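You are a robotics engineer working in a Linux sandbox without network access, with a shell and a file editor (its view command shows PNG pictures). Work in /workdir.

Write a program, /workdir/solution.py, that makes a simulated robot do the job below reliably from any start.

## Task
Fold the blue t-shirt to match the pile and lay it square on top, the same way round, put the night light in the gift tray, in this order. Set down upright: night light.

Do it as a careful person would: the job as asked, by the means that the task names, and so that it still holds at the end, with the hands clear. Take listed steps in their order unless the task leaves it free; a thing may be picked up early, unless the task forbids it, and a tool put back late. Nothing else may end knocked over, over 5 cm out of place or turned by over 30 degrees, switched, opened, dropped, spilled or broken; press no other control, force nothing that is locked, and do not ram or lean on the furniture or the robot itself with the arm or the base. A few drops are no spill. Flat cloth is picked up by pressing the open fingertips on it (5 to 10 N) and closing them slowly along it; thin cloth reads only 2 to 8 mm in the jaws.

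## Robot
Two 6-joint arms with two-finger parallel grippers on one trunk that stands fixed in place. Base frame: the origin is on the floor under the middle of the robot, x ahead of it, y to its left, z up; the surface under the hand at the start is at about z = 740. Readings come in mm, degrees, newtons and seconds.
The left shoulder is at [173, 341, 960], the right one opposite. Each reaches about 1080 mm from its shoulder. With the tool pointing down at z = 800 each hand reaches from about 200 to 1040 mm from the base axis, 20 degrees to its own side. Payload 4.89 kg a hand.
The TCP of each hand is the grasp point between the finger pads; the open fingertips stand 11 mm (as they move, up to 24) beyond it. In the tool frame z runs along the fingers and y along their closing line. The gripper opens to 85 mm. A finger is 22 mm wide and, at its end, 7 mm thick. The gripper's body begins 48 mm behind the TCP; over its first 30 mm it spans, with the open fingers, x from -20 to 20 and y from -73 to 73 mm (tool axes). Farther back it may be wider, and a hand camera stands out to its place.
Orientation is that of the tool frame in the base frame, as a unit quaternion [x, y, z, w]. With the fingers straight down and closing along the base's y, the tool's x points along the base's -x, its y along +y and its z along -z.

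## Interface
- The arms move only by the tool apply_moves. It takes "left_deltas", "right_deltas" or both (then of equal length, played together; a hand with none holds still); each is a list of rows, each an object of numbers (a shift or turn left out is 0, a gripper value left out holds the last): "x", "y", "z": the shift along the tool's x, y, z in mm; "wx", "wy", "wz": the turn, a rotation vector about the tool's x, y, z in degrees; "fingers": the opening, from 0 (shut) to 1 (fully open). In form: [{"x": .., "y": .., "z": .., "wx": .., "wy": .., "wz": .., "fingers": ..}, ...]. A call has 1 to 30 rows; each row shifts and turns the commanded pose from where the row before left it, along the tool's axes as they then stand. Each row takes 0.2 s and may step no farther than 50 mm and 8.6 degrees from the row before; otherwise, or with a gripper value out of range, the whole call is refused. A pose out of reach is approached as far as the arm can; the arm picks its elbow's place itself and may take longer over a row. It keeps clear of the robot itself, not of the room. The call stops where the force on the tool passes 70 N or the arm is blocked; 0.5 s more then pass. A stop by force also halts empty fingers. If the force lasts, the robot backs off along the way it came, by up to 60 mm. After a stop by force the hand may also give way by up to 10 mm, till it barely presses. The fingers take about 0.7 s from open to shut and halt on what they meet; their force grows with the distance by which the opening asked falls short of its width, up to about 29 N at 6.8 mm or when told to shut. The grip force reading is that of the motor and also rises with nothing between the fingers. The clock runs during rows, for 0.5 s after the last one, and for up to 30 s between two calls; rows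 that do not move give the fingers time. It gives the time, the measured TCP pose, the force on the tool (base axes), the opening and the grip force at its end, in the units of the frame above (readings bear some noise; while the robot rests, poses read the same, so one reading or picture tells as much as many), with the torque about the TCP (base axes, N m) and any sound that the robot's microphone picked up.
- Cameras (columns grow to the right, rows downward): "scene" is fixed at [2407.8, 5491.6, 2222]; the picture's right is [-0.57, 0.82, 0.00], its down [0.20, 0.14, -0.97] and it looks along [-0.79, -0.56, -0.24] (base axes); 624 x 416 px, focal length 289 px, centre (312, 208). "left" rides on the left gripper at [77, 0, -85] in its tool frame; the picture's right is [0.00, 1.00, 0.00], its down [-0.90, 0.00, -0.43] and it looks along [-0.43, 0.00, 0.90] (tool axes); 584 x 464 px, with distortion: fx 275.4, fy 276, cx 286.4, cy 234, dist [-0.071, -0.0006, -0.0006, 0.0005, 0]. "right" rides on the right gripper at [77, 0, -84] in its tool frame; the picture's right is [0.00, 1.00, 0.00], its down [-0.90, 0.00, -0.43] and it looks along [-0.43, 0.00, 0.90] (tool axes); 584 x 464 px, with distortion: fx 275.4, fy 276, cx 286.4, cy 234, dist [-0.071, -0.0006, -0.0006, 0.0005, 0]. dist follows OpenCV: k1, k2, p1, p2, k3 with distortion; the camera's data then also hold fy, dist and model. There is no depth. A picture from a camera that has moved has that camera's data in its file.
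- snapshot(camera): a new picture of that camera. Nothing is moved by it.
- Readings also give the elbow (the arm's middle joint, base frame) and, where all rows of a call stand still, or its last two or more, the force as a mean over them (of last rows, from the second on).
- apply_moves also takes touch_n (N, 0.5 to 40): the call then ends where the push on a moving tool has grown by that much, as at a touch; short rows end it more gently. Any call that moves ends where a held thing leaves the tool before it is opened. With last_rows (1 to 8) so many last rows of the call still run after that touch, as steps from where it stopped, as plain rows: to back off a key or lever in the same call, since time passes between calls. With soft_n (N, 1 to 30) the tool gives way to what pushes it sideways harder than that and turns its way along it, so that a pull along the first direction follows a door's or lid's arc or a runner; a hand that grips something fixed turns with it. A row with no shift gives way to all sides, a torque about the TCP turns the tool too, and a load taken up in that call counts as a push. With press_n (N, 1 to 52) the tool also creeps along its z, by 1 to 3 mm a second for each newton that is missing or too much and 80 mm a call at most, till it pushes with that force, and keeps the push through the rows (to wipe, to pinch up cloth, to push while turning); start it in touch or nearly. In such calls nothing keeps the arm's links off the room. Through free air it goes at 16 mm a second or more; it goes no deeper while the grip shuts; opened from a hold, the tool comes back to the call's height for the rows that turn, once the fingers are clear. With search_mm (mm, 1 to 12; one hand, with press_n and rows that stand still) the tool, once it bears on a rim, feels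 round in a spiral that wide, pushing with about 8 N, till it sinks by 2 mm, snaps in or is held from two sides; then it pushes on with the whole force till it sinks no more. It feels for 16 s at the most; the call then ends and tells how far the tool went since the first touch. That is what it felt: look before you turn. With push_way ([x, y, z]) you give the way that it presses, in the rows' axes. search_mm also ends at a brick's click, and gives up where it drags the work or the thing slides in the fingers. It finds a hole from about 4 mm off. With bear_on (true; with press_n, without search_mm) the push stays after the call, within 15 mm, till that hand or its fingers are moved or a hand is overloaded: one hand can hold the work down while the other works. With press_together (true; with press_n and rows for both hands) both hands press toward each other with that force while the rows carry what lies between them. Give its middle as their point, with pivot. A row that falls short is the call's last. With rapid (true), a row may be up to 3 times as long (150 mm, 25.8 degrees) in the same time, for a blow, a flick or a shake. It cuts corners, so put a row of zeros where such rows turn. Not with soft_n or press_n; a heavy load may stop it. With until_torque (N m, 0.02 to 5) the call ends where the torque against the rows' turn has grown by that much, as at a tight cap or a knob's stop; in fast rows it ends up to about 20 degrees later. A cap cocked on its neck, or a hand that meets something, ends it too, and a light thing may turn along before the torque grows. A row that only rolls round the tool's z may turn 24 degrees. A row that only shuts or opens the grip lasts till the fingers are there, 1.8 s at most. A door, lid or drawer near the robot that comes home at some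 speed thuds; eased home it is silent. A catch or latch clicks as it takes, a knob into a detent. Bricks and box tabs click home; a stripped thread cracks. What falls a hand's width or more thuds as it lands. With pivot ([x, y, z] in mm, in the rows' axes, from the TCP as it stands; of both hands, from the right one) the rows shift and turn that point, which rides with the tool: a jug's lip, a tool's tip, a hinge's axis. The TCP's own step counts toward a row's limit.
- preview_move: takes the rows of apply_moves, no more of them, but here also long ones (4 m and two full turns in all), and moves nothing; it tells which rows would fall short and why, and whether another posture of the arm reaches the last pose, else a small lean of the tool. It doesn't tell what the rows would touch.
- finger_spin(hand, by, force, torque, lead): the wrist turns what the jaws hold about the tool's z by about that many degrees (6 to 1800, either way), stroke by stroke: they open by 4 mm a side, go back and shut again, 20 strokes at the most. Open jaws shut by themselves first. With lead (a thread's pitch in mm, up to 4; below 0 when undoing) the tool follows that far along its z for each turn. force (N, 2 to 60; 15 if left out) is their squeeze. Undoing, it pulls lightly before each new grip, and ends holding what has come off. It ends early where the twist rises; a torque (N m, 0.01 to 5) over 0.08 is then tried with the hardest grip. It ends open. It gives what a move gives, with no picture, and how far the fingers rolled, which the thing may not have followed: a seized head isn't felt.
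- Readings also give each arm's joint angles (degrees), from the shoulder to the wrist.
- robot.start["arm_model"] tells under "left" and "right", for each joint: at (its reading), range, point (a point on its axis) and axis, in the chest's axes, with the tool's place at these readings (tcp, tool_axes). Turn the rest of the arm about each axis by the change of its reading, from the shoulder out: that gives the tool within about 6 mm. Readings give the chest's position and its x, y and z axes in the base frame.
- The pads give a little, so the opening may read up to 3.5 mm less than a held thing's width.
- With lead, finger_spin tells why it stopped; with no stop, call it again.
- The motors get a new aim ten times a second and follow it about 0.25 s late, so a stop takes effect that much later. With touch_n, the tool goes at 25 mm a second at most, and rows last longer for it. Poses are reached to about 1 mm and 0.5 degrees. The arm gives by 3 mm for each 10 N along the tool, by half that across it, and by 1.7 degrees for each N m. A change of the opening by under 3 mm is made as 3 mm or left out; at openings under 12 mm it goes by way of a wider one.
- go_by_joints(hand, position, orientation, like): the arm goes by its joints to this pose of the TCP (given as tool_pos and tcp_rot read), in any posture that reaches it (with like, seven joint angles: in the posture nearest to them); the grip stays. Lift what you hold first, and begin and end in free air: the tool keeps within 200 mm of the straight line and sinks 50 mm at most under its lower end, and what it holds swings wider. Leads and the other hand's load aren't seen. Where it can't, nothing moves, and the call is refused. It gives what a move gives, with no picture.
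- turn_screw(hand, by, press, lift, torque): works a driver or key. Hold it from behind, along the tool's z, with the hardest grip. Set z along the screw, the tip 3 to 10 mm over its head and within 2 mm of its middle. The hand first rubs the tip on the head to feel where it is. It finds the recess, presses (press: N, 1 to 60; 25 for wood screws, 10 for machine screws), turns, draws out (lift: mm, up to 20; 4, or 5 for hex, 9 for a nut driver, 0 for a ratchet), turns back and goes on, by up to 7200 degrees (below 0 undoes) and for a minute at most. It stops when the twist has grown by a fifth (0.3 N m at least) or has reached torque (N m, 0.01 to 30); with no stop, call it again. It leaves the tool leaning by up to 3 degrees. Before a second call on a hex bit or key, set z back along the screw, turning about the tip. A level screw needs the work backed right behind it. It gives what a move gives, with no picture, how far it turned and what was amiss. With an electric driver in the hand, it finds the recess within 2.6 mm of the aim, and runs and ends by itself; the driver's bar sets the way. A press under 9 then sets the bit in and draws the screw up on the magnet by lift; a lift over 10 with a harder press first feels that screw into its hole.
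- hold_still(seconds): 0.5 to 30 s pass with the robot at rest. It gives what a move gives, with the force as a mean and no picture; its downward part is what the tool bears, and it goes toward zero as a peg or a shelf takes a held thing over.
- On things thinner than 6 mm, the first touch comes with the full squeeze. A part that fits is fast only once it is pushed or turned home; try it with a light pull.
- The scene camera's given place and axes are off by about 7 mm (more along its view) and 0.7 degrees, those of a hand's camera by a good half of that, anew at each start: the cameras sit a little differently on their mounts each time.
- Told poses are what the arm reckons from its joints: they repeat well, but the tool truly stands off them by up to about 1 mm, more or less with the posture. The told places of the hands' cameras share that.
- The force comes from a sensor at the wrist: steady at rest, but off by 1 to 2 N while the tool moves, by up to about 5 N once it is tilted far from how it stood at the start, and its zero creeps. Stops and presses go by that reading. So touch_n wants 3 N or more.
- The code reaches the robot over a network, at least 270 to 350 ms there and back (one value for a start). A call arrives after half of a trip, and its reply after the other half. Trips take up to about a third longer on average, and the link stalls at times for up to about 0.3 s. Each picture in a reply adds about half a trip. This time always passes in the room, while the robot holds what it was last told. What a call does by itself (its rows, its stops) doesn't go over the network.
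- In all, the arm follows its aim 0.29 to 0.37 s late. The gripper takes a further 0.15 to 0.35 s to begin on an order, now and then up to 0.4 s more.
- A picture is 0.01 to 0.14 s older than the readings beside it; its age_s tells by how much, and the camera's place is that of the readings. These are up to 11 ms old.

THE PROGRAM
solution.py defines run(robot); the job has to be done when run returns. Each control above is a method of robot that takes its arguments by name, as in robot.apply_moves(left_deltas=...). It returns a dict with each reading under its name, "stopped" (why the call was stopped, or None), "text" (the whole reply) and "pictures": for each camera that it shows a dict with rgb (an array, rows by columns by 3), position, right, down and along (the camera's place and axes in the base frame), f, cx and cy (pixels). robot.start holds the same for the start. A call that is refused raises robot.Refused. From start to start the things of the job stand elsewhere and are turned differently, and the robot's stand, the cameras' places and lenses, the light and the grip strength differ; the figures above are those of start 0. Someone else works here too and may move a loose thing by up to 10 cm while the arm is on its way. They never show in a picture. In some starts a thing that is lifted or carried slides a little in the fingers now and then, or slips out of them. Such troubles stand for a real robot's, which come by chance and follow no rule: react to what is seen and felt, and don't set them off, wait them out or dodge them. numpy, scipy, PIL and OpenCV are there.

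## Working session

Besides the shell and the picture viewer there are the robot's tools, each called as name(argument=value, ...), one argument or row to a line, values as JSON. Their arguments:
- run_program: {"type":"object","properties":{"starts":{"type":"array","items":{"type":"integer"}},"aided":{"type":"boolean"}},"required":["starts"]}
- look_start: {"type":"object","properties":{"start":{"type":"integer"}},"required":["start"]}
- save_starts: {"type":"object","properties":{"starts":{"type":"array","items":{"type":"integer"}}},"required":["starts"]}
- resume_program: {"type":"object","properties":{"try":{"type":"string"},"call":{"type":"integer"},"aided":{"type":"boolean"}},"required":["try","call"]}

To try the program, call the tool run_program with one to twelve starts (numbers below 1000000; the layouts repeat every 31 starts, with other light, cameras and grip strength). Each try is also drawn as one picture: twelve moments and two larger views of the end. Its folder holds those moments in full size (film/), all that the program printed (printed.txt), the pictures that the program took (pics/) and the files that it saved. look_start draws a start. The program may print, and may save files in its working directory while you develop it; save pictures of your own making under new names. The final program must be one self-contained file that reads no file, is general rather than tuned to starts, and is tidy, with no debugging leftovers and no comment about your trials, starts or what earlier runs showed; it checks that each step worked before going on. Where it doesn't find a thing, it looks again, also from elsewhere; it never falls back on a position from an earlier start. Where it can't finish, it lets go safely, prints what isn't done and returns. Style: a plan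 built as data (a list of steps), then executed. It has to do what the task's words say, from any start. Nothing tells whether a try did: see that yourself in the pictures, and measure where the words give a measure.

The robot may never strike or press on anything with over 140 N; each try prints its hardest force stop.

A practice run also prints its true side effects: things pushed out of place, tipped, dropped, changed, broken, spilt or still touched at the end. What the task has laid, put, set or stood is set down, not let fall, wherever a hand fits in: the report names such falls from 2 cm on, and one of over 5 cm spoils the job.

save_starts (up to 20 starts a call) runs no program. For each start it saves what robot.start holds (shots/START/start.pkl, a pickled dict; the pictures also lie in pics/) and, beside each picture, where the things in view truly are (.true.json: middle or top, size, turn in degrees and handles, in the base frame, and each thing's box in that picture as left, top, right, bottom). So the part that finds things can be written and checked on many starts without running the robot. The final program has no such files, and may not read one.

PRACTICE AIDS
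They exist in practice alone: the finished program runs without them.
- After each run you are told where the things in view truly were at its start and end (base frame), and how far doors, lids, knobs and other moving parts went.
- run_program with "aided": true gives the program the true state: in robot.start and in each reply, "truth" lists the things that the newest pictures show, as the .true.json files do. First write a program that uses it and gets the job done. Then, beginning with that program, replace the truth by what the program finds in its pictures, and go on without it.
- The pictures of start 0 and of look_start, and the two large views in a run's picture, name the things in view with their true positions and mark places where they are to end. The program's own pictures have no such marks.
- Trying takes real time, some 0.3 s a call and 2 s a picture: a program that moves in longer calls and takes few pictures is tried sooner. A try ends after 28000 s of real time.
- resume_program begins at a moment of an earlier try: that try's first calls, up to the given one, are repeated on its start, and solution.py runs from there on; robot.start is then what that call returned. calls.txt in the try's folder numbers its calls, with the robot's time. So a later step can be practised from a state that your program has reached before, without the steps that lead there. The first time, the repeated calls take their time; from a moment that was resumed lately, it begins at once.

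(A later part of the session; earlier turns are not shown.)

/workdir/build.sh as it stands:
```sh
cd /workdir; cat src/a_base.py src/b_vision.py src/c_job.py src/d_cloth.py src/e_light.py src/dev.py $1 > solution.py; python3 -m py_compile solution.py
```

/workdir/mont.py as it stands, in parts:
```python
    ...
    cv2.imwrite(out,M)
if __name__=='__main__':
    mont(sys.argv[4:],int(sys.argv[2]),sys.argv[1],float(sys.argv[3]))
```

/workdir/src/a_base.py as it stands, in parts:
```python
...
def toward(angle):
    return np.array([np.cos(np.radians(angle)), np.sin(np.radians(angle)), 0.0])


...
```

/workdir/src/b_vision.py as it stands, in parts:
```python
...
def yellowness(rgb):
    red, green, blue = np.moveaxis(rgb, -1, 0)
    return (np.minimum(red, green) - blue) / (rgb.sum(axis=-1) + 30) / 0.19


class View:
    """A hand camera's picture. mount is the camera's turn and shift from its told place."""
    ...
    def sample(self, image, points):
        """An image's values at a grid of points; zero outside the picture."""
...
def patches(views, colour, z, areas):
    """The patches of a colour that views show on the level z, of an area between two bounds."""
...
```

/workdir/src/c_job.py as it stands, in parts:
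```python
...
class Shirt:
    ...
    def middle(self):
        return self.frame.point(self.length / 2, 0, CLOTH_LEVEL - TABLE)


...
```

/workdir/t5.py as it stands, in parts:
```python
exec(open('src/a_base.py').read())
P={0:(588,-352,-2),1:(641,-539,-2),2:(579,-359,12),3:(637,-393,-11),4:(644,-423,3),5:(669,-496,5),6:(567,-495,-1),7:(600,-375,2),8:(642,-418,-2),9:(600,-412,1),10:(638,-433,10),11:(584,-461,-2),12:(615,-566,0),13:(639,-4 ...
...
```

View /workdir/tmp/m1.png

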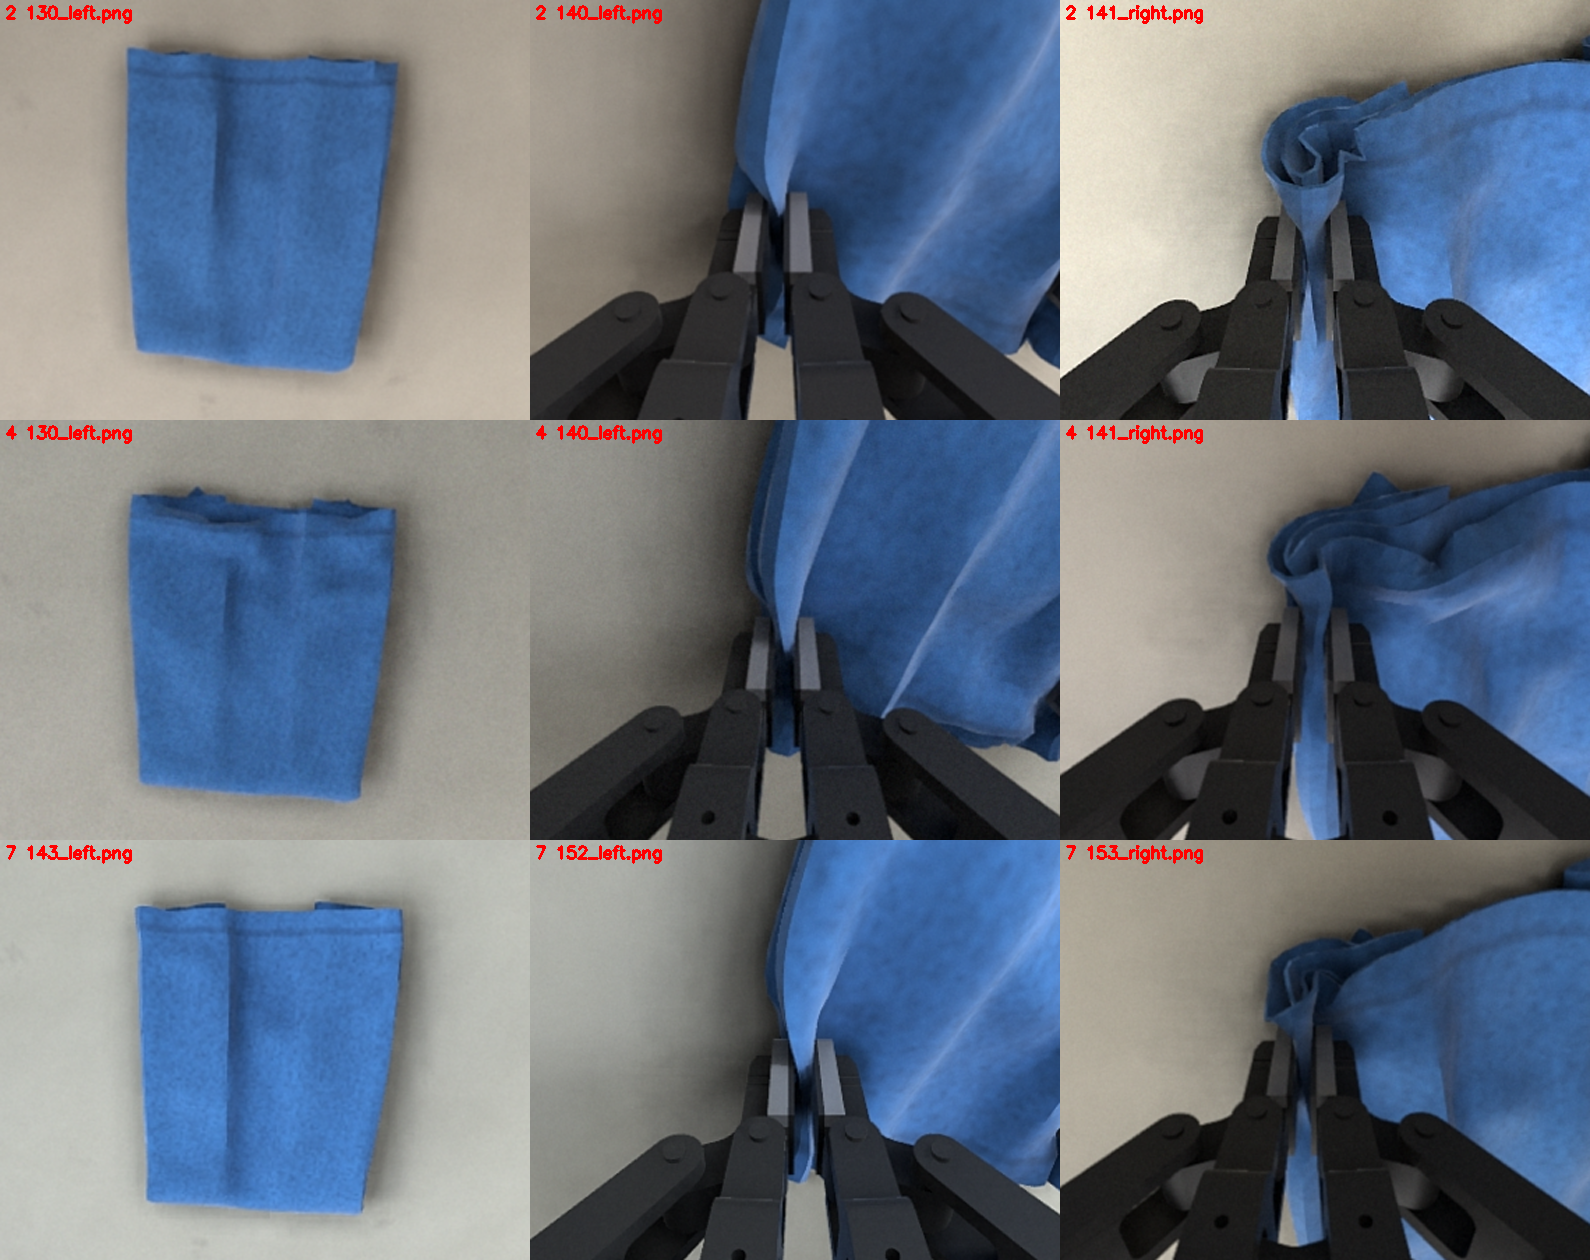

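```bash
cd /workdir; cat > t6.py <<'E'
import json,glob,sys
exec(open('src/a_base.py').read()); exec(open('src/b_vision.py').read())
trace_text=print
def load(f):
    c=json.load(open(f[:-4]+'.json')); c['rgb']=cv2.imread(f)[...,::-1]; return View('left',c,np.zeros(6))
if __name__=='__main__':
  for d in sorted(glob.glob('runs/021*'))+sorted(glob.glob('runs/019*')):
    print(d)
    for f in sorted(glob.glob(d+'/pics/*_left.png'))[1:14]:
        v=load(f)
        for p in patches([v],yellowness,776,(300,5000)):
            if p.middle[1]>250:
                g=p.middle+np.stack(np.broadcast_arrays(np.arange(-12,13,4.)[None],np.arange(-12,13,4.)[:,None],0),-1)
                y=v.sample(yellowness(v.rgb),g); ring=p.middle+np.array([[toward(a)*45 for a in range(0,360,20)]])
                print('  ',f[-12:],p.middle.round(),int(p.area),p.whole,'y %.2f %.2f table %.2f'%(y.min(),np.median(y),np.median(v.sample(yellowness(v.rgb),ring))),v.sample(v.rgb,g).mean((0,1)).round(),'h %.0f'%v.told_place[2])
E
python3 t6.py | head -60
```

```text
runs/021_start0
   002_left.png [770. 489. 776.] 1005 True y 0.64 1.45 table 0.15 [231. 197.  65.] h 1287
   026_left.png [769. 489. 776.] 924 True y 0.63 1.30 table 0.15 [246. 220.  82.] h 1348
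   029_left.png [769. 489. 776.] 974 True y 0.60 1.42 table 0.15 [234. 200.  67.] h 1286
   034_left.png [774. 489. 776.] 689 True y 0.37 1.38 table 0.14 [225. 194.  70.] h 1035
   036_left.png [773. 490. 776.] 667 True y 0.34 1.37 table 0.14 [227. 195.  71.] h 1074
   038_left.png [773. 492. 776.] 643 True y 0.37 1.39 table 0.14 [244. 216.  80.] h 1112
   041_left.png [775. 487. 776.] 675 True y 0.40 1.43 table 0.14 [241. 212.  77.] h 1113
   046_left.png [770. 489. 776.] 981 True y 0.61 1.41 table 0.15 [238. 204.  68.] h 1287
   051_left.png [774. 489. 776.] 707 True y 0.38 1.42 table 0.14 [234. 201.  69.] h 1036
   053_left.png [774. 489. 776.] 678 True y 0.39 1.38 table 0.14 [236. 204.  73.] h 1074
   055_left.png [773. 492. 776.] 664 True y 0.37 1.37 table 0.15 [234. 202.  73.] h 1112
runs/021_start2
   002_left.png [783. 383. 776.] 1021 True y 0.87 1.49 table 0.15 [217. 181.  52.] h 1287
   026_left.png [782. 384. 776.] 1028 True y 0.89 1.40 table 0.15 [231. 195.  61.] h 1349
   029_left.png [783. 383. 776.] 1008 True y 0.81 1.48 table 0.15 [217. 180.  54.] h 1287
   034_left.png [785. 382. 776.] 918 True y 0.72 1.55 table 0.15 [231. 194.  55.] h 1035
   036_left.png [785. 382. 776.] 920 True y 0.72 1.55 table 0.15 [217. 183.  52.] h 1035
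   039_left.png [782. 384. 776.] 1005 True y 0.83 1.39 table 0.15 [209. 177.  55.] h 1348
   061_left.png [782. 384. 776.] 1013 True y 0.87 1.41 table 0.15 [238. 202.  64.] h 1347
   063_left.png [782. 384. 776.] 1004 True y 0.86 1.40 table 0.15 [221. 187.  59.] h 1348
runs/021_start3
   002_left.png [706. 362. 776.] 850 True y 0.68 1.46 table 0.13 [219. 185.  58.] h 1287
   010_left.png [708. 365. 776.] 1424 True y 0.64 1.24 table 0.13 [245. 225.  86.] h 1123
   026_left.png [709. 361. 776.] 849 True y 0.74 1.35 table 0.13 [225. 196.  67.] h 1339
   029_left.png [706. 362. 776.] 826 True y 0.59 1.43 table 0.13 [205. 174.  56.] h 1286
   034_left.png [708. 368. 776.] 725 True y 0.58 1.47 table 0.13 [212. 183.  58.] h 1036
   036_left.png [706. 368. 776.] 813 True y 0.56 1.52 table 0.13 [200. 168.  49.] h 986
   038_left.png [705. 368. 776.] 920 True y 0.64 1.48 table 0.12 [190. 156.  42.] h 922
   050_left.png [714. 499. 776.] 698 True y 0.49 1.44 table 0.13 [211. 181.  57.] h 1035
   053_left.png [717. 490. 776.] 974 True y 0.78 1.34 table 0.14 [228. 201.  70.] h 1337
runs/021_start4
   002_left.png [691. 368. 776.] 850 True y 0.66 1.47 table 0.10 [196. 169.  53.] h 1287
   010_left.png [687. 368. 776.] 1470 True y 0.70 1.32 table 0.11 [202. 187.  66.] h 1122
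   026_left.png [696. 366. 776.] 931 True y 0.87 1.41 table 0.11 [203. 180.  58.] h 1342
   029_left.png [692. 368. 776.] 860 True y 0.64 1.46 table 0.11 [189. 163.  50.] h 1286
   034_left.png [692. 374. 776.] 714 True y 0.46 1.51 table 0.10 [196. 172.  54.] h 1035
   036_left.png [693. 373. 776.] 820 True y 0.63 1.50 table 0.10 [203. 179.  55.] h 1035
   039_left.png [697. 367. 776.] 1005 True y 0.90 1.36 table 0.11 [196. 174.  57.] h 1342
   061_left.png [696. 367. 776.] 938 True y 0.89 1.41 table 0.11 [197. 176.  56.] h 1346
   064_left.png [697. 367. 776.] 1019 True y 0.90 1.41 table 0.11 [204. 181.  59.] h 1344
runs/021_start7
   002_left.png [783. 386. 776.] 987 True y 0.74 1.52 table 0.07 [204. 180.  54.] h 1286
   026_left.png [783. 384. 776.] 964 True y 0.72 1.44 table 0.07 [218. 199.  67.] h 1348
   029_left.png [782. 386. 776.] 977 True y 0.74 1.50 table 0.07 [202. 178.  55.] h 1286
   034_left.png [785. 388. 776.] 718 True y 0.42 1.55 table 0.07 [215. 194.  61.] h 1035
   036_left.png [784. 387. 776.] 849 True y 0.53 1.56 table 0.06 [194. 169.  48.] h 987
   039_left.png [784. 387. 776.] 987 True y 0.63 1.51 table 0.06 [181. 156.  43.] h 922
   050_left.png [780. 518. 776.] 848 True y 0.60 1.56 table 0.07 [211. 189.  57.] h 1035
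   053_left.png [777. 515. 776.] 1143 True y 0.84 1.45 table 0.08 [224. 203.  67.] h 1348
runs/021_start8
   002_left.png [834. 396. 776.] 1030 True y 0.78 1.49 table 0.13 [223. 190.  55.] h 1286
   026_left.png [836. 394. 776.] 978 True y 0.72 1.41 table 0.13 [241. 216.  73.] h 1330
   029_left.png [834. 395. 776.] 993 True y 0.72 1.48 table 0.13 [234. 203.  62.] h 1286
   034_left.png [837. 394. 776.] 841 True y 0.58 1.50 table 0.13 [246. 222.  73.] h 1034
   036_left.png [836. 396. 776.] 696 True y 0.59 1.50 table 0.13 [242. 216.  70.] h 1034
   039_left.png [836. 394. 776.] 985 True y 0.75 1.40 table 0.12 [240. 215.  72.] h 1330
   061_left.png [836. 394. 776.] 950 True y 0.72 1.41 table 0.13 [243. 221.  76.] h 1329
   063_left.png [836. 394. 776.] 995 True y 0.74 1.42 table 0.13 [233. 204.  68.] h 1330
runs/019_start3
```

```bash
cd /workdir; ls; cat build.sh; wc -l src/*; cat src/a_base.py
```

```text
__pycache__
build.sh
dry.py
dry2.py
e1.py
e2.py
e3.py
e4.py
e5.py
e6.py
e7.py
ends.py
last.sh
lastpics.py
lib.py
mont.py
off.py
pick.py
pics
runs
shots
show.py
solution.py
src
start0
t1.py
t2.py
t3.py
t4.py
t5.py
t6.py
tab.py
tmp
tr.sh
viz.py
x1.py
x2.py
x3.py
x4.py
x5.py
cd /workdir; cat src/a_base.py src/b_vision.py src/c_job.py src/d_cloth.py src/e_light.py src/dev.py $1 > solution.py; python3 -m py_compile solution.py
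  262 src/a_base.py
  235 src/b_vision.py
  150 src/c_job.py
  284 src/d_cloth.py
   42 src/dev.py
  233 src/e_light.py
    3 src/t_survey.py
 1209 total
"""Fold the t-shirt onto its pile, then stand the night light in the gift tray.

Lengths are in mm, angles in degrees, places in the base frame. A hand's place is that of its shut
fingertips. Everything is measured with the two hand cameras.
"""
from dataclasses import dataclass

import cv2
import numpy as np
from scipy.optimize import least_squares
from scipy.spatial import cKDTree
from scipy.spatial.transform import Rotation

HANDS = ("left", "right")
SIDE = {"left": 1, "right": -1}
OTHER = {"left": "right", "right": "left"}
UP = np.array([0.0, 0.0, 1.0])


class Trouble(Exception):
    """A step did not go as it should."""


class Slip(Trouble):
    """A hand lost what it held."""


# ---------------------------------------------------------------- geometry

def unit(vector):
    return vector / np.linalg.norm(vector)


def heading(vector):
    return np.degrees(np.arctan2(vector[1], vector[0]))


def toward(angle):
    return np.array([np.cos(np.radians(angle)), np.sin(np.radians(angle)), 0.0])


def wrap(angle, period=360.0):
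    return (angle + period / 2) % period - period / 2


def at_height(point, z):
    return np.array([point[0], point[1], z])


def apart(a, b):
    """Distance on the table."""
    return np.hypot(a[0] - b[0], a[1] - b[1])


def pointing_down(yaw):
    """Tool orientation with the fingers down, closing across the direction yaw."""
    return Rotation.from_euler("z", yaw, degrees=True) * Rotation.from_quat([0, 1, 0, 0])


def leaned(rotation, lean, direction):
    """The orientation with the fingertips swung toward a direction."""
    return Rotation.from_rotvec(toward(direction - 90) * lean, degrees=True) * rotation


@dataclass
class Frame:
    """Axes on the table: u along the heading, v to its left."""
    origin: np.ndarray
    heading: float

    @property
    def u(self):
        return toward(self.heading)

    @property
    def v(self):
        return toward(self.heading + 90)

    def point(self, u, v, up=0.0):
        return self.origin + u * self.u + v * self.v + up * UP

    def local(self, points):
        offsets = np.asarray(points)[..., :2] - self.origin[:2]
        return np.stack([offsets @ self.u[:2], offsets @ self.v[:2]], axis=-1)


# ---------------------------------------------------------------- the arms

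TIP = 23.0                      # TCP to shut fingertips
JAWS = 85.0
UPPER_ARM, FOREARM, WRIST_ASIDE, WRIST_LINK, WRIST_TO_TIP = 425.0, 392.0, 134.0, 100.0, 242.0 + TIP
SHOULDER = {hand: np.array([60.0, 420.0 * SIDE[hand], 960.0]) for hand in HANDS}
EASY_STRETCH, FULL_STRETCH = 790.0, 810.0
LEANS = np.arange(0.0, 76.0)
PARKED = {hand: (np.array([480.0, 430.0 * SIDE[hand], 1020.0]), pointing_down(0)) for hand in HANDS}


def wrist(hand, tip, along):
    """The three wrist joints for a tool (or several) that points along the given way."""
    third = tip - along * WRIST_TO_TIP
    x, y = (third - SHOULDER[hand]).T[:2]
    bearing = np.arctan2(y, x) + SIDE[hand] * np.arcsin(WRIST_ASIDE / np.maximum(np.hypot(x, y), WRIST_ASIDE))
    ahead = np.stack([np.cos(bearing), np.sin(bearing), 0 * bearing], axis=-1)
    link = UP * np.sum(along * ahead, axis=-1, keepdims=True) - ahead * along[..., 2:]
    second = third - WRIST_LINK * link / np.linalg.norm(link, axis=-1, keepdims=True)
    return second + WRIST_ASIDE * SIDE[hand] * np.cross(UP, ahead), second, third


def stretch(hand, tip, along):
    """How far the arm has to stretch from its shoulder to its wrist."""
    return np.linalg.norm(wrist(hand, tip, along)[0] - SHOULDER[hand], axis=-1)


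def least_lean(hand, tip, rotation, direction):
    """The least lean toward a direction that brings a place within easy reach, and the stretch then."""
    swings = Rotation.from_rotvec(np.outer(LEANS, toward(direction - 90)), degrees=True)
    stretches = stretch(hand, tip, swings.apply(rotation.apply(UP)))
    best = np.argmin(np.maximum(stretches, EASY_STRETCH))
    return LEANS[best], stretches[best]


def within_reach(hand, tip, rotation, direction=None):
    direction = heading(tip - SHOULDER[hand]) if direction is None else direction
    return leaned(rotation, least_lean(hand, tip, rotation, direction)[0], direction)


def reachable(hand, tip, rotation, limit=FULL_STRETCH):
    return least_lean(hand, tip, rotation, heading(tip - SHOULDER[hand]))[1] <= limit


def arm_balls(hand, tip, rotation):
    """Centres and radii of balls that cover forearm, wrist, gripper and camera."""
    x, y, z = rotation.as_matrix().T
    first, second, third = wrist(hand, tip, z)
    span = np.linalg.norm(first - SHOULDER[hand])
    line = (first - SHOULDER[hand]) / span
    foot = min((span ** 2 + UPPER_ARM ** 2 - FOREARM ** 2) / (2 * span), UPPER_ARM)
    elbow = SHOULDER[hand] + line * foot + unit(UP - line * line[2]) * np.sqrt(UPPER_ARM ** 2 - foot ** 2)
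    parts = [(elbow, first, 48), (first, second, 46), (second, third, 46), (third - 20 * z, tip - 110 * z, 46),
             (tip - 80 * z - 50 * y, tip - 80 * z + 50 * y, 24), (tip - 10 * z, tip - 60 * z, 26),
             (tip - 115 * z, tip - 115 * z + 80 * x, 28)]
    return np.concatenate([np.linspace(a, b, 9) for a, b, _ in parts]), np.repeat([r for _, _, r in parts], 9)


def gap_between_arms(poses):
    (left, left_radii), (right, right_radii) = (arm_balls(hand, *poses[hand]) for hand in HANDS)
    return np.min(np.linalg.norm(left[:, None] - right, axis=2) - left_radii[:, None] - right_radii)


def blend(start, end, share):
    turn = (start[1].inv() * end[1]).as_rotvec()
    return start[0] + (end[0] - start[0]) * share, start[1] * Rotation.from_rotvec(turn * share)


def divide(start, end, step, turn):
    """Even steps that take the hands in end there together."""
    count = max(max(np.linalg.norm(end[hand][0] - start[hand][0]) / step,
                    np.degrees((start[hand][1].inv() * end[hand][1]).magnitude()) / turn) for hand in end)
    count = max(int(np.ceil(count - 1e-6)), 1)
    return [{hand: blend(start[hand], end[hand], (k + 1) / count) for hand in end} for k in range(count)]


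def row_between(start, end):
    shift = end[0] - end[1].apply(UP * TIP) - start[0] + start[1].apply(UP * TIP)
    values = [*start[1].inv().apply(shift), *(start[1].inv() * end[1]).as_rotvec(degrees=True)]
    return dict(zip(("x", "y", "z", "wx", "wy", "wz"), map(float, values)))


class Arms:
    """Moves the hands through fingertip poses, within reach and clear of each other."""

    def __init__(self, robot):
        self.robot = robot
        self.readings = dict(robot.start)
        self.pressed_in = dict.fromkeys(HANDS, 0.0)
        self.holding = set()

    def pose(self, hand):
        rotation = Rotation.from_quat(self.readings[hand + "_tcp_rot"])
        return np.array(self.readings[hand + "_tool_pos"]) + rotation.apply(UP * TIP), rotation

    def width(self, hand):
        return self.readings[hand + "_grip_width"]

    def play(self, rows, **options):
        """Plays rows ({hand: rows}); tells why they were stopped, if they were."""
        for first in range(0, len(next(iter(rows.values()))), 30):
            part = {hand + "_deltas": own[first:first + 30] for hand, own in rows.items()}
            try:
                reply = self.robot.apply_moves(**part, **options)
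            except self.robot.Refused as refusal:
                raise Trouble(f"a move was refused: {refusal}") from refusal
            self.readings.update(reply)
            trace(self, rows, options)  #DEV
            if reply["stopped"]:
                return reply["stopped"]
        return None

    def route(self, ways, step):
        """The rows for ways ({hand: poses}) and the poses in which they end."""
        poses = {hand: self.pose(hand) for hand in HANDS}
        poses = {hand: (tip - UP * self.pressed_in[hand], rotation) for hand, (tip, rotation) in poses.items()}
        aims, rows = dict(poses), {hand: [] for hand in ways}
        for goals in zip(*ways.values()):
            for aims in divide(aims, dict(zip(ways, goals)), step, 7.5):
                leaning = {hand: (tip, within_reach(hand, tip, rotation)) for hand, (tip, rotation) in aims.items()}
                for following in divide(poses, leaning, step + 1, 8.4):
                    for hand, (tip, rotation) in following.items():
                        if stretch(hand, tip, rotation.apply(UP)) > FULL_STRETCH:
                            raise Trouble(f"the way is out of the {hand} hand's reach")
                        rows[hand].append(row_between(poses[hand], (tip, rotation)))
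                    before = gap_between_arms(poses)
                    poses.update(following)
                    if gap_between_arms(poses) < min(15, before):
                        raise Trouble("the arms would meet")
        return rows, poses

    def move(self, ways, step=45.0, opening=None, **options):
        """Takes the hands along ways ({hand: poses}). With touch_n, tells whether a touch ended the move."""
        rows, ends = self.route(ways, step)
        for hand in ways:
            self.pressed_in[hand] = 0.0
            if opening is not None:
                rows[hand][0]["fingers"] = opening / JAWS
        stopped = self.play(rows, **options)
        lost = {hand for hand in self.holding if self.width(hand) < 0.7}
        if lost:
            self.holding -= lost
            raise Slip(f"the {' and '.join(sorted(lost))} hand lost its hold")
        if stopped and "touch_n" in options:
            return True
        if stopped:
            raise Trouble(stopped)
        if any(np.linalg.norm(self.pose(hand)[0] - ends[hand][0]) > 12 for hand in ways):
            raise Trouble("a hand fell short of its aim")
        return False

    def set_jaws(self, hands, opening):
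        if opening > 0:
            self.holding -= set(hands)
        self.play({hand: [{"fingers": opening / JAWS}] for hand in hands})

    def press(self, rows, force):
        """Plays rows while the fingertips press on what is under them."""
        stopped = self.play(rows, press_n=force)
        self.pressed_in.update(dict.fromkeys(rows, 0.3 * force))
        if stopped:
            raise Trouble(stopped)

    def rise(self, hands, z):
        """Lifts the hands straight up to a height, unless they are higher."""
        poses = {hand: self.pose(hand) for hand in hands}
        low = {hand: [(at_height(tip, z), rotation)] for hand, (tip, rotation) in poses.items() if tip[2] < z - 5}
        if low:
            self.move(low)

    def park(self, hands=HANDS):
        away = {hand: [PARKED[hand]] for hand in hands
                if np.linalg.norm(self.pose(hand)[0] - PARKED[hand][0]) > 10}
        if away:
            self.move(away, opening=JAWS)
```

```bash
cd /workdir; cat src/d_cloth.py
```

```text
# ---------------------------------------------------------------- the shirt

BITE = 22.0                     # how far inside an edge the inner fingertip presses
NECK_X = 860.0                  # the shirt is drawn this near before it is halved
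TUCK = 5.0                      # each side is folded this far inside the pile's width
INSET = 42.0                    # from the collar end to where the folded shirt is held by its sides
SIDE_BITE = 30.0
NEAT = 25.0                     # how far size and edges may differ from the pile's


@dataclass
class Hold:
    """Where a hand pinches an edge: the inner fingertip's spot, a bite inward from the edge."""
    spot: np.ndarray
    inward: np.ndarray
    bite: float
    grip: Rotation


def edge_hold(hand, edge, inward, bite):
    """The hold on a point of an edge, leaning only so that both fingertips still touch."""
    yaw = wrap(heading(inward) + 90, 180) if abs(inward[1]) > 0.7 else wrap(heading(inward), 180) - 90 * SIDE[hand]
    return Hold(edge + inward * bite, inward, bite, within_reach(hand, edge, pointing_down(yaw), yaw))


def edge_offset(view, spot, outward):
    """How far outside a spot the cloth ends."""
    steps = np.arange(-40.0, 90.0)
    blue = view.sample(blueness(view.rgb), at_height(spot, TABLE + 4) + steps[None, :, None] * outward)[0] > 1
    return steps[np.argmin(blue)]


def pinch(job, holds, opening=34.0, force=7.0, clearance=8.0):
    """Pinches cloth with both hands: the inner fingertips stay on their spots, the outer ones sweep the edge up."""
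    arms = job.arms
    middles = {hand: hold.spot - hold.inward * opening / 2 for hand, hold in holds.items()}
    arms.rise(HANDS, TABLE + 130)
    arms.park()
    arms.move({hand: [(middles[hand] + UP * 120, hold.grip)] for hand, hold in holds.items()}, opening=opening)
    errors = [edge_offset(job.photo(hand), hold.spot, -hold.inward) - hold.bite for hand, hold in holds.items()]
    trace_text(f"edge errors {errors}")  #DEV
    if np.abs(errors).max() > 16:
        raise Trouble("the shirt is not where it was")
    arms.move({hand: [(middles[hand] + UP * clearance, hold.grip)] for hand, hold in holds.items()})
    arms.press({hand: [{}] * 10 for hand in HANDS}, force)
    gaps = [*np.linspace(opening, 13.6, 5)[1:], 0.0]
    creep = {hand: np.sign(hold.grip.inv().apply(hold.inward)[1]) * (opening - 3) / 2 / len(gaps)
             for hand, hold in holds.items()}
    arms.press({hand: [{"y": float(creep[hand]), "fingers": float(gap / JAWS)} for gap in gaps] + [{}] * 2
                for hand in HANDS}, force)
    if any(arms.width(hand) < 0.7 for hand in HANDS):
        raise Trouble("a hand pinched no cloth")
    arms.holding = set(HANDS)


def arc(start, end, rise):
    """Points on a flattened half circle, low enough to leave the cloth under it slack."""
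    turns = np.linspace(0, np.pi, 13)[1:, None]
    return start + (end - start) * (1 - np.cos(turns)) / 2 + UP * np.sin(turns) * rise * apart(start, end) / 2


def swing(job, ways):
    """Carries the pinched edge along ways. If one hand loses it, the other lays it back where it was."""
    arms = job.arms
    starts = {hand: arms.pose(hand) for hand in HANDS}
    try:
        arms.move(ways, step=40)
    except Slip:
        done = np.argmin([np.linalg.norm(tip - arms.pose("left")[0]) for tip, _ in ways["left"]])
        arms.move({hand: [(tip + UP * (8 if hand in arms.holding else 40), rotation)
                          for tip, rotation in [*ways[hand][:done][::-1], starts[hand]]] for hand in HANDS}, step=40)
        raise


def release(job, strokes, opening=21.0):
    """Opens the fingers, strokes the edge out ({hand: shift}) and rises."""
    arms = job.arms
    trace_photo(job)  #DEV
    arms.set_jaws(HANDS, opening)
    poses = {hand: arms.pose(hand) for hand in HANDS}
    arms.move({hand: [(tip + strokes[hand] + UP * up, rotation) for up in (0, 100)]
               for hand, (tip, rotation) in poses.items()})
    trace_photo(job)  #DEV
    arms.park()


def fold_side(job, side):
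    """Folds one side in, sleeve and all, to the pile's width."""
    shirt = job.shirt
    follow_shirt(job, side)
    frame, far = shirt.frame, "left" if side > 0 else "right"
    inward, crease = -side * frame.v, job.pile.width / 2 - TUCK
    sleeve, side_seam = shirt.sleeve_tip - [4, 4], (20, shirt.half_width)
    holds = {hand: edge_hold(hand, frame.point(u, side * v), inward, bite)
             for hand, (u, v), bite in ((far, sleeve, BITE + 6), (OTHER[far], side_seam, BITE))}
    pinch(job, holds)
    ways = {}
    for hand, hold in holds.items():
        u, v = frame.local(hold.spot)
        points = arc(hold.spot + UP * 6, frame.point(u, 2 * side * crease - v, 20 if hand == far else 15), 0.75)
        leans = np.linspace(0, 0 if hand == far else 30, len(points))
        ways[hand] = [(tip, leaned(hold.grip, lean, heading(-inward))) for tip, lean in zip(points, leans)]
    swing(job, ways)
    release(job, dict.fromkeys(HANDS, inward * 18 + UP * 8))


def check_side(job, side):
    shirt = job.shirt
    patch, _ = job.find("shirt", blueness, shirt.middle, FLAT_AREAS, 620)
    points = shirt.frame.local(patch.outline)
    trace_text(f"side at {[round(border(points, 1, side, u - 20, u + 20)) for u in (30, 130, 230, 330, 420)]}")  #DEV
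    trace_truth(job)  #DEV
    if side * border(points, 1, side, 30, 250) > shirt.half_width - 20:
        raise Trouble("the side lies open still")
    if np.max(side * points[:, 1]) > job.pile.width / 2 + NEAT:
        job.flaws.append("a side of the shirt is not folded in straight")


def fold_in_half(job):
    """Draws the shirt near by its hem and lays the hem up to the shoulders."""
    shirt, arms = job.shirt, job.arms
    strip = measure_box(job, "shirt", shirt.middle, FLAT_AREAS, 620, shirt.frame.heading)
    shirt.frame = frame = Frame(at_height(strip.frame.point(-strip.length / 2, 0), TABLE), strip.frame.heading)
    holds = {hand: edge_hold(hand, frame.point(0, SIDE[hand] * HEM_V), frame.u, BITE) for hand in HANDS}
    pinch(job, holds, clearance=12)
    pull = max(frame.point(strip.length, 0)[0] - NECK_X, 0)
    span = 2 * (strip.length - job.pile.length - BITE) - HALF_SHORT
    points = [frame.point(BITE, 0, 12), frame.point(BITE - pull, 0, 12)]
    points += list(arc(points[-1], frame.point(BITE - pull + span, 0, 24), 0.68))

    def ways(points, aside):
        return {hand: [(point + frame.v * (SIDE[hand] * (HEM_V + HEM_SPREAD) + aside), holds[hand].grip) for point in points]
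                for hand in HANDS}

    swing(job, ways(points[:8], 0))
    views = {hand: job.photo(hand) for hand in HANDS}
    edges = [np.median([edge_offset(views[hand], frame.point(strip.length - pull - back, SIDE[hand] * 90), SIDE[hand] * frame.v)
                        for back in (45, 60, 75)]) for hand in HANDS]
    aside = np.clip((edges[0] - edges[1]) / 2, -25, 25)
    trace_text(f"shoulder edges {edges}")  #DEV
    swing(job, ways(points[8:], aside))
    release(job, dict.fromkeys(HANDS, frame.u * HEM_STROKE + UP * HEM_LIFT))
    job.pack = Box(Frame(frame.point(strip.length - job.pile.length / 2 - pull, aside, PACK_LEVEL - TABLE), frame.heading),
                   job.pile.length, strip.width)
HEM_V, HEM_SPREAD, HEM_STROKE, HEM_LIFT = 64, 2, 18, 8
HALF_SHORT = 14


def measure_pack(job):
    """The box round the halved shirt, heading for its collar."""
    job.pack = measure_box(job, "folded shirt", job.pack.frame.origin, FOLDED_AREAS, 380, job.pack.frame.heading)
    trace_truth(job)  #DEV
    return job.pack


def check_size(job):
    pack = measure_pack(job)
    if max(abs(pack.length - job.pile.length), abs(pack.width - job.pile.width)) > NEAT:
        job.flaws.append(f"the folded shirt measures {pack.length:.0f} x {pack.width:.0f} mm, "
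                         f"those on the pile {job.pile.length:.0f} x {job.pile.width:.0f} mm")


def turn_left_to_do(job):
    """The shirt lies on its face, and turns over as it is laid: its collar has to point the other way first."""
    return wrap(180 - job.pack.frame.heading)


def turn_pack(job):
    """Spins the folded shirt on the table under the lightly pressing, open fingers."""
    arms, frame = job.arms, measure_pack(job).frame
    hand = nearer_hand(frame.origin)
    turn = turn_left_to_do(job)
    grip = pointing_down(-turn / 2)
    arms.park([OTHER[hand]])
    arms.move({hand: [(at_height(frame.origin, TABLE + up), grip) for up in (130, 4)]}, opening=JAWS)
    arms.press({hand: [{}] * 12}, 7)
    count = int(np.ceil(abs(turn) / 10))
    frame.heading += turn
    arms.press({hand: [{"wz": float(-turn / count)}] * count}, 7)
    arms.rise([hand], TABLE + 130)


def check_turn(job):
    measure_pack(job)
    if abs(turn_left_to_do(job)) > 15:
        raise Trouble("the folded shirt has not turned round")


def side_grip(hand, lean, roll, inward=None):
    """Fingers that lean toward the other hand and roll with the shirt's edge as it turns over (0 to 180)."""
    inward = -SIDE[hand] * (75 + roll / 6) if inward is None else inward
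    return leaned(pointing_down(inward - 90 + SIDE[hand] * roll), lean, inward)


def reaching_pose(hand, tip, roll):
    """A side grip at a place, pointing more along the arm and stopping short as far as the reach demands."""
    for short in np.arange(0.0, 150.0, 2.0):
        place = tip - toward(0) * short
        for inward in np.linspace(-SIDE[hand] * (75 + roll / 6), heading(place - SHOULDER[hand]), 9):
            lean, needed = least_lean(hand, place, pointing_down(0), inward)
            if needed <= EASY_STRETCH:
                break
        if needed <= FULL_STRETCH - 3:
            break
    trace_text(f"{hand} short {short} inward {inward:.0f} lean {lean}") if lean > 40 else None  #DEV
    return place, side_grip(hand, max(lean, 40), roll, inward)


def hanging_ways(frame, stations, half_span):
    """The hands' poses at stations (along, up, roll) over a frame."""
    return {hand: [reaching_pose(hand, frame.point(along, SIDE[hand] * half_span, up), roll)
                   for along, up, roll in stations] for hand in HANDS}


def follow_pile(job):
    """Looks down past the hanging shirt, in case the pile has been moved."""
    pile = job.pile
    top = pile.frame.origin[2]
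    found = patches([job.photo(nearer_hand(pile.frame.origin))], blueness, top - 14, FOLDED_AREAS)
    patch = nearest(found, pile.frame.origin, 150)
    box = patch and pile_box(patch, top, pile.frame.heading)
    trace_text(f"pile again {box}")  #DEV
    if box and max(abs(box.length - pile.length), abs(box.width - pile.width)) < 15:
        if apart(box.frame.origin, pile.frame.origin) > 8:
            pile.frame = box.frame


def lay_on_pile(job):
    """Hangs the shirt from both shoulders, all layers in the fingers, and lays it over the pile, fold first."""
    arms = job.arms
    job.pile = measure_pile(job, job.pile.frame.origin)
    pack = measure_pack(job)
    along = pack.length / 2 - INSET
    holds = {}
    for hand in HANDS:
        edge = pack.frame.point(along, border(job.outline, 1, -SIDE[hand], along - 25, along + 5))
        inward = toward(-SIDE[hand] * 75)
        holds[hand] = Hold(at_height(edge, TABLE) + inward * SIDE_BITE - toward(0) * 5, inward, SIDE_BITE, side_grip(hand, 10, 0))
    pinch(job, holds, opening=SIDE_BITE + 14, force=8, clearance=12)
    trace_log(job, "pinch")  #DEV
    left, right = (holds[hand].spot for hand in HANDS)
    line, half_span = Frame((left + right) / 2, heading(left - right) - 90), apart(left, right) / 2
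    hang = pack.length - INSET
    clear = job.pile.frame.origin[2] - TABLE + hang + 45
    arms.move(hanging_ways(line, [(15, 60, 30), (60, 130, 60), (120, hang + 15, 90), (120, clear, 90)], half_span), step=35)
    trace_log(job, "free")  #DEV
    half_span = draw_taut(job)
    trace_log(job, "taut")  #DEV
    start, end = -pack.length / 2 - 4, along
    stations = [(start, hang + 45, 90), (start, hang, 90), (start + 25, hang - 22, 100), (start + 55, hang - 48, 110),
                ((start + end) / 2 + 35, hang / 2 - 10, 135), (end - 4, 34, 180)]
    arms.move(hanging_ways(job.pile.frame, stations[:1], half_span), step=35)
    arms.move(hanging_ways(job.pile.frame, stations[1:], half_span), step=25)
    trace_log(job, "low")  #DEV
    half_span = draw_taut(job)
    arms.move(hanging_ways(job.pile.frame, [(end, LAY_UP, 180)], half_span), step=25)
    trace_log(job, "down")  #DEV
    release(job, {hand: job.pile.frame.v * SIDE[hand] * LAY_STROKE + UP * LAY_LIFT for hand in HANDS}, opening=LAY_OPEN)
LAY_UP, LAY_STROKE, LAY_LIFT, LAY_OPEN = 18, 35, 0, 18


def draw_taut(job):
    """Moves the hands apart till the cloth between them pulls. Gives half their distance then."""
    arms = job.arms
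    poses = {hand: arms.pose(hand) for hand in HANDS}
    line = unit(poses["left"][0] - poses["right"][0])
    arms.move({hand: [(tip + line * SIDE[hand] * 20, grip)] for hand, (tip, grip) in poses.items()}, step=1.5, touch_n=3)
    trace_text(f'taut {apart(poses["left"][0], poses["right"][0]):.0f} {apart(arms.pose("left")[0], arms.pose("right")[0]):.0f}')  #DEV
    return apart(arms.pose("left")[0], arms.pose("right")[0]) / 2 - 1


def check_pile(job):
    pile = job.pile
    patch, view = job.find("pile", blueness, pile.frame.origin + UP * 16, FOLDED_AREAS, 380)
    points = pile.frame.local(patch.outline)
    overhang = np.abs(points).max(axis=0) - [pile.length / 2, pile.width / 2]
    trace_text(f"on pile {points.min(axis=0)} {points.max(axis=0)} of {pile.length / 2:.0f} {pile.width / 2:.0f}")  #DEV
    trace_truth(job)  #DEV
    if overhang.max() > NEAT:
        job.flaws.append("the shirt does not lie square on the pile")
    if collar_end(view, Box(Frame(pile.frame.point(0, 0, 25), pile.frame.heading), pile.length, pile.width)) < 0:
        job.flaws.append("the shirt's collar does not show where it should")
```

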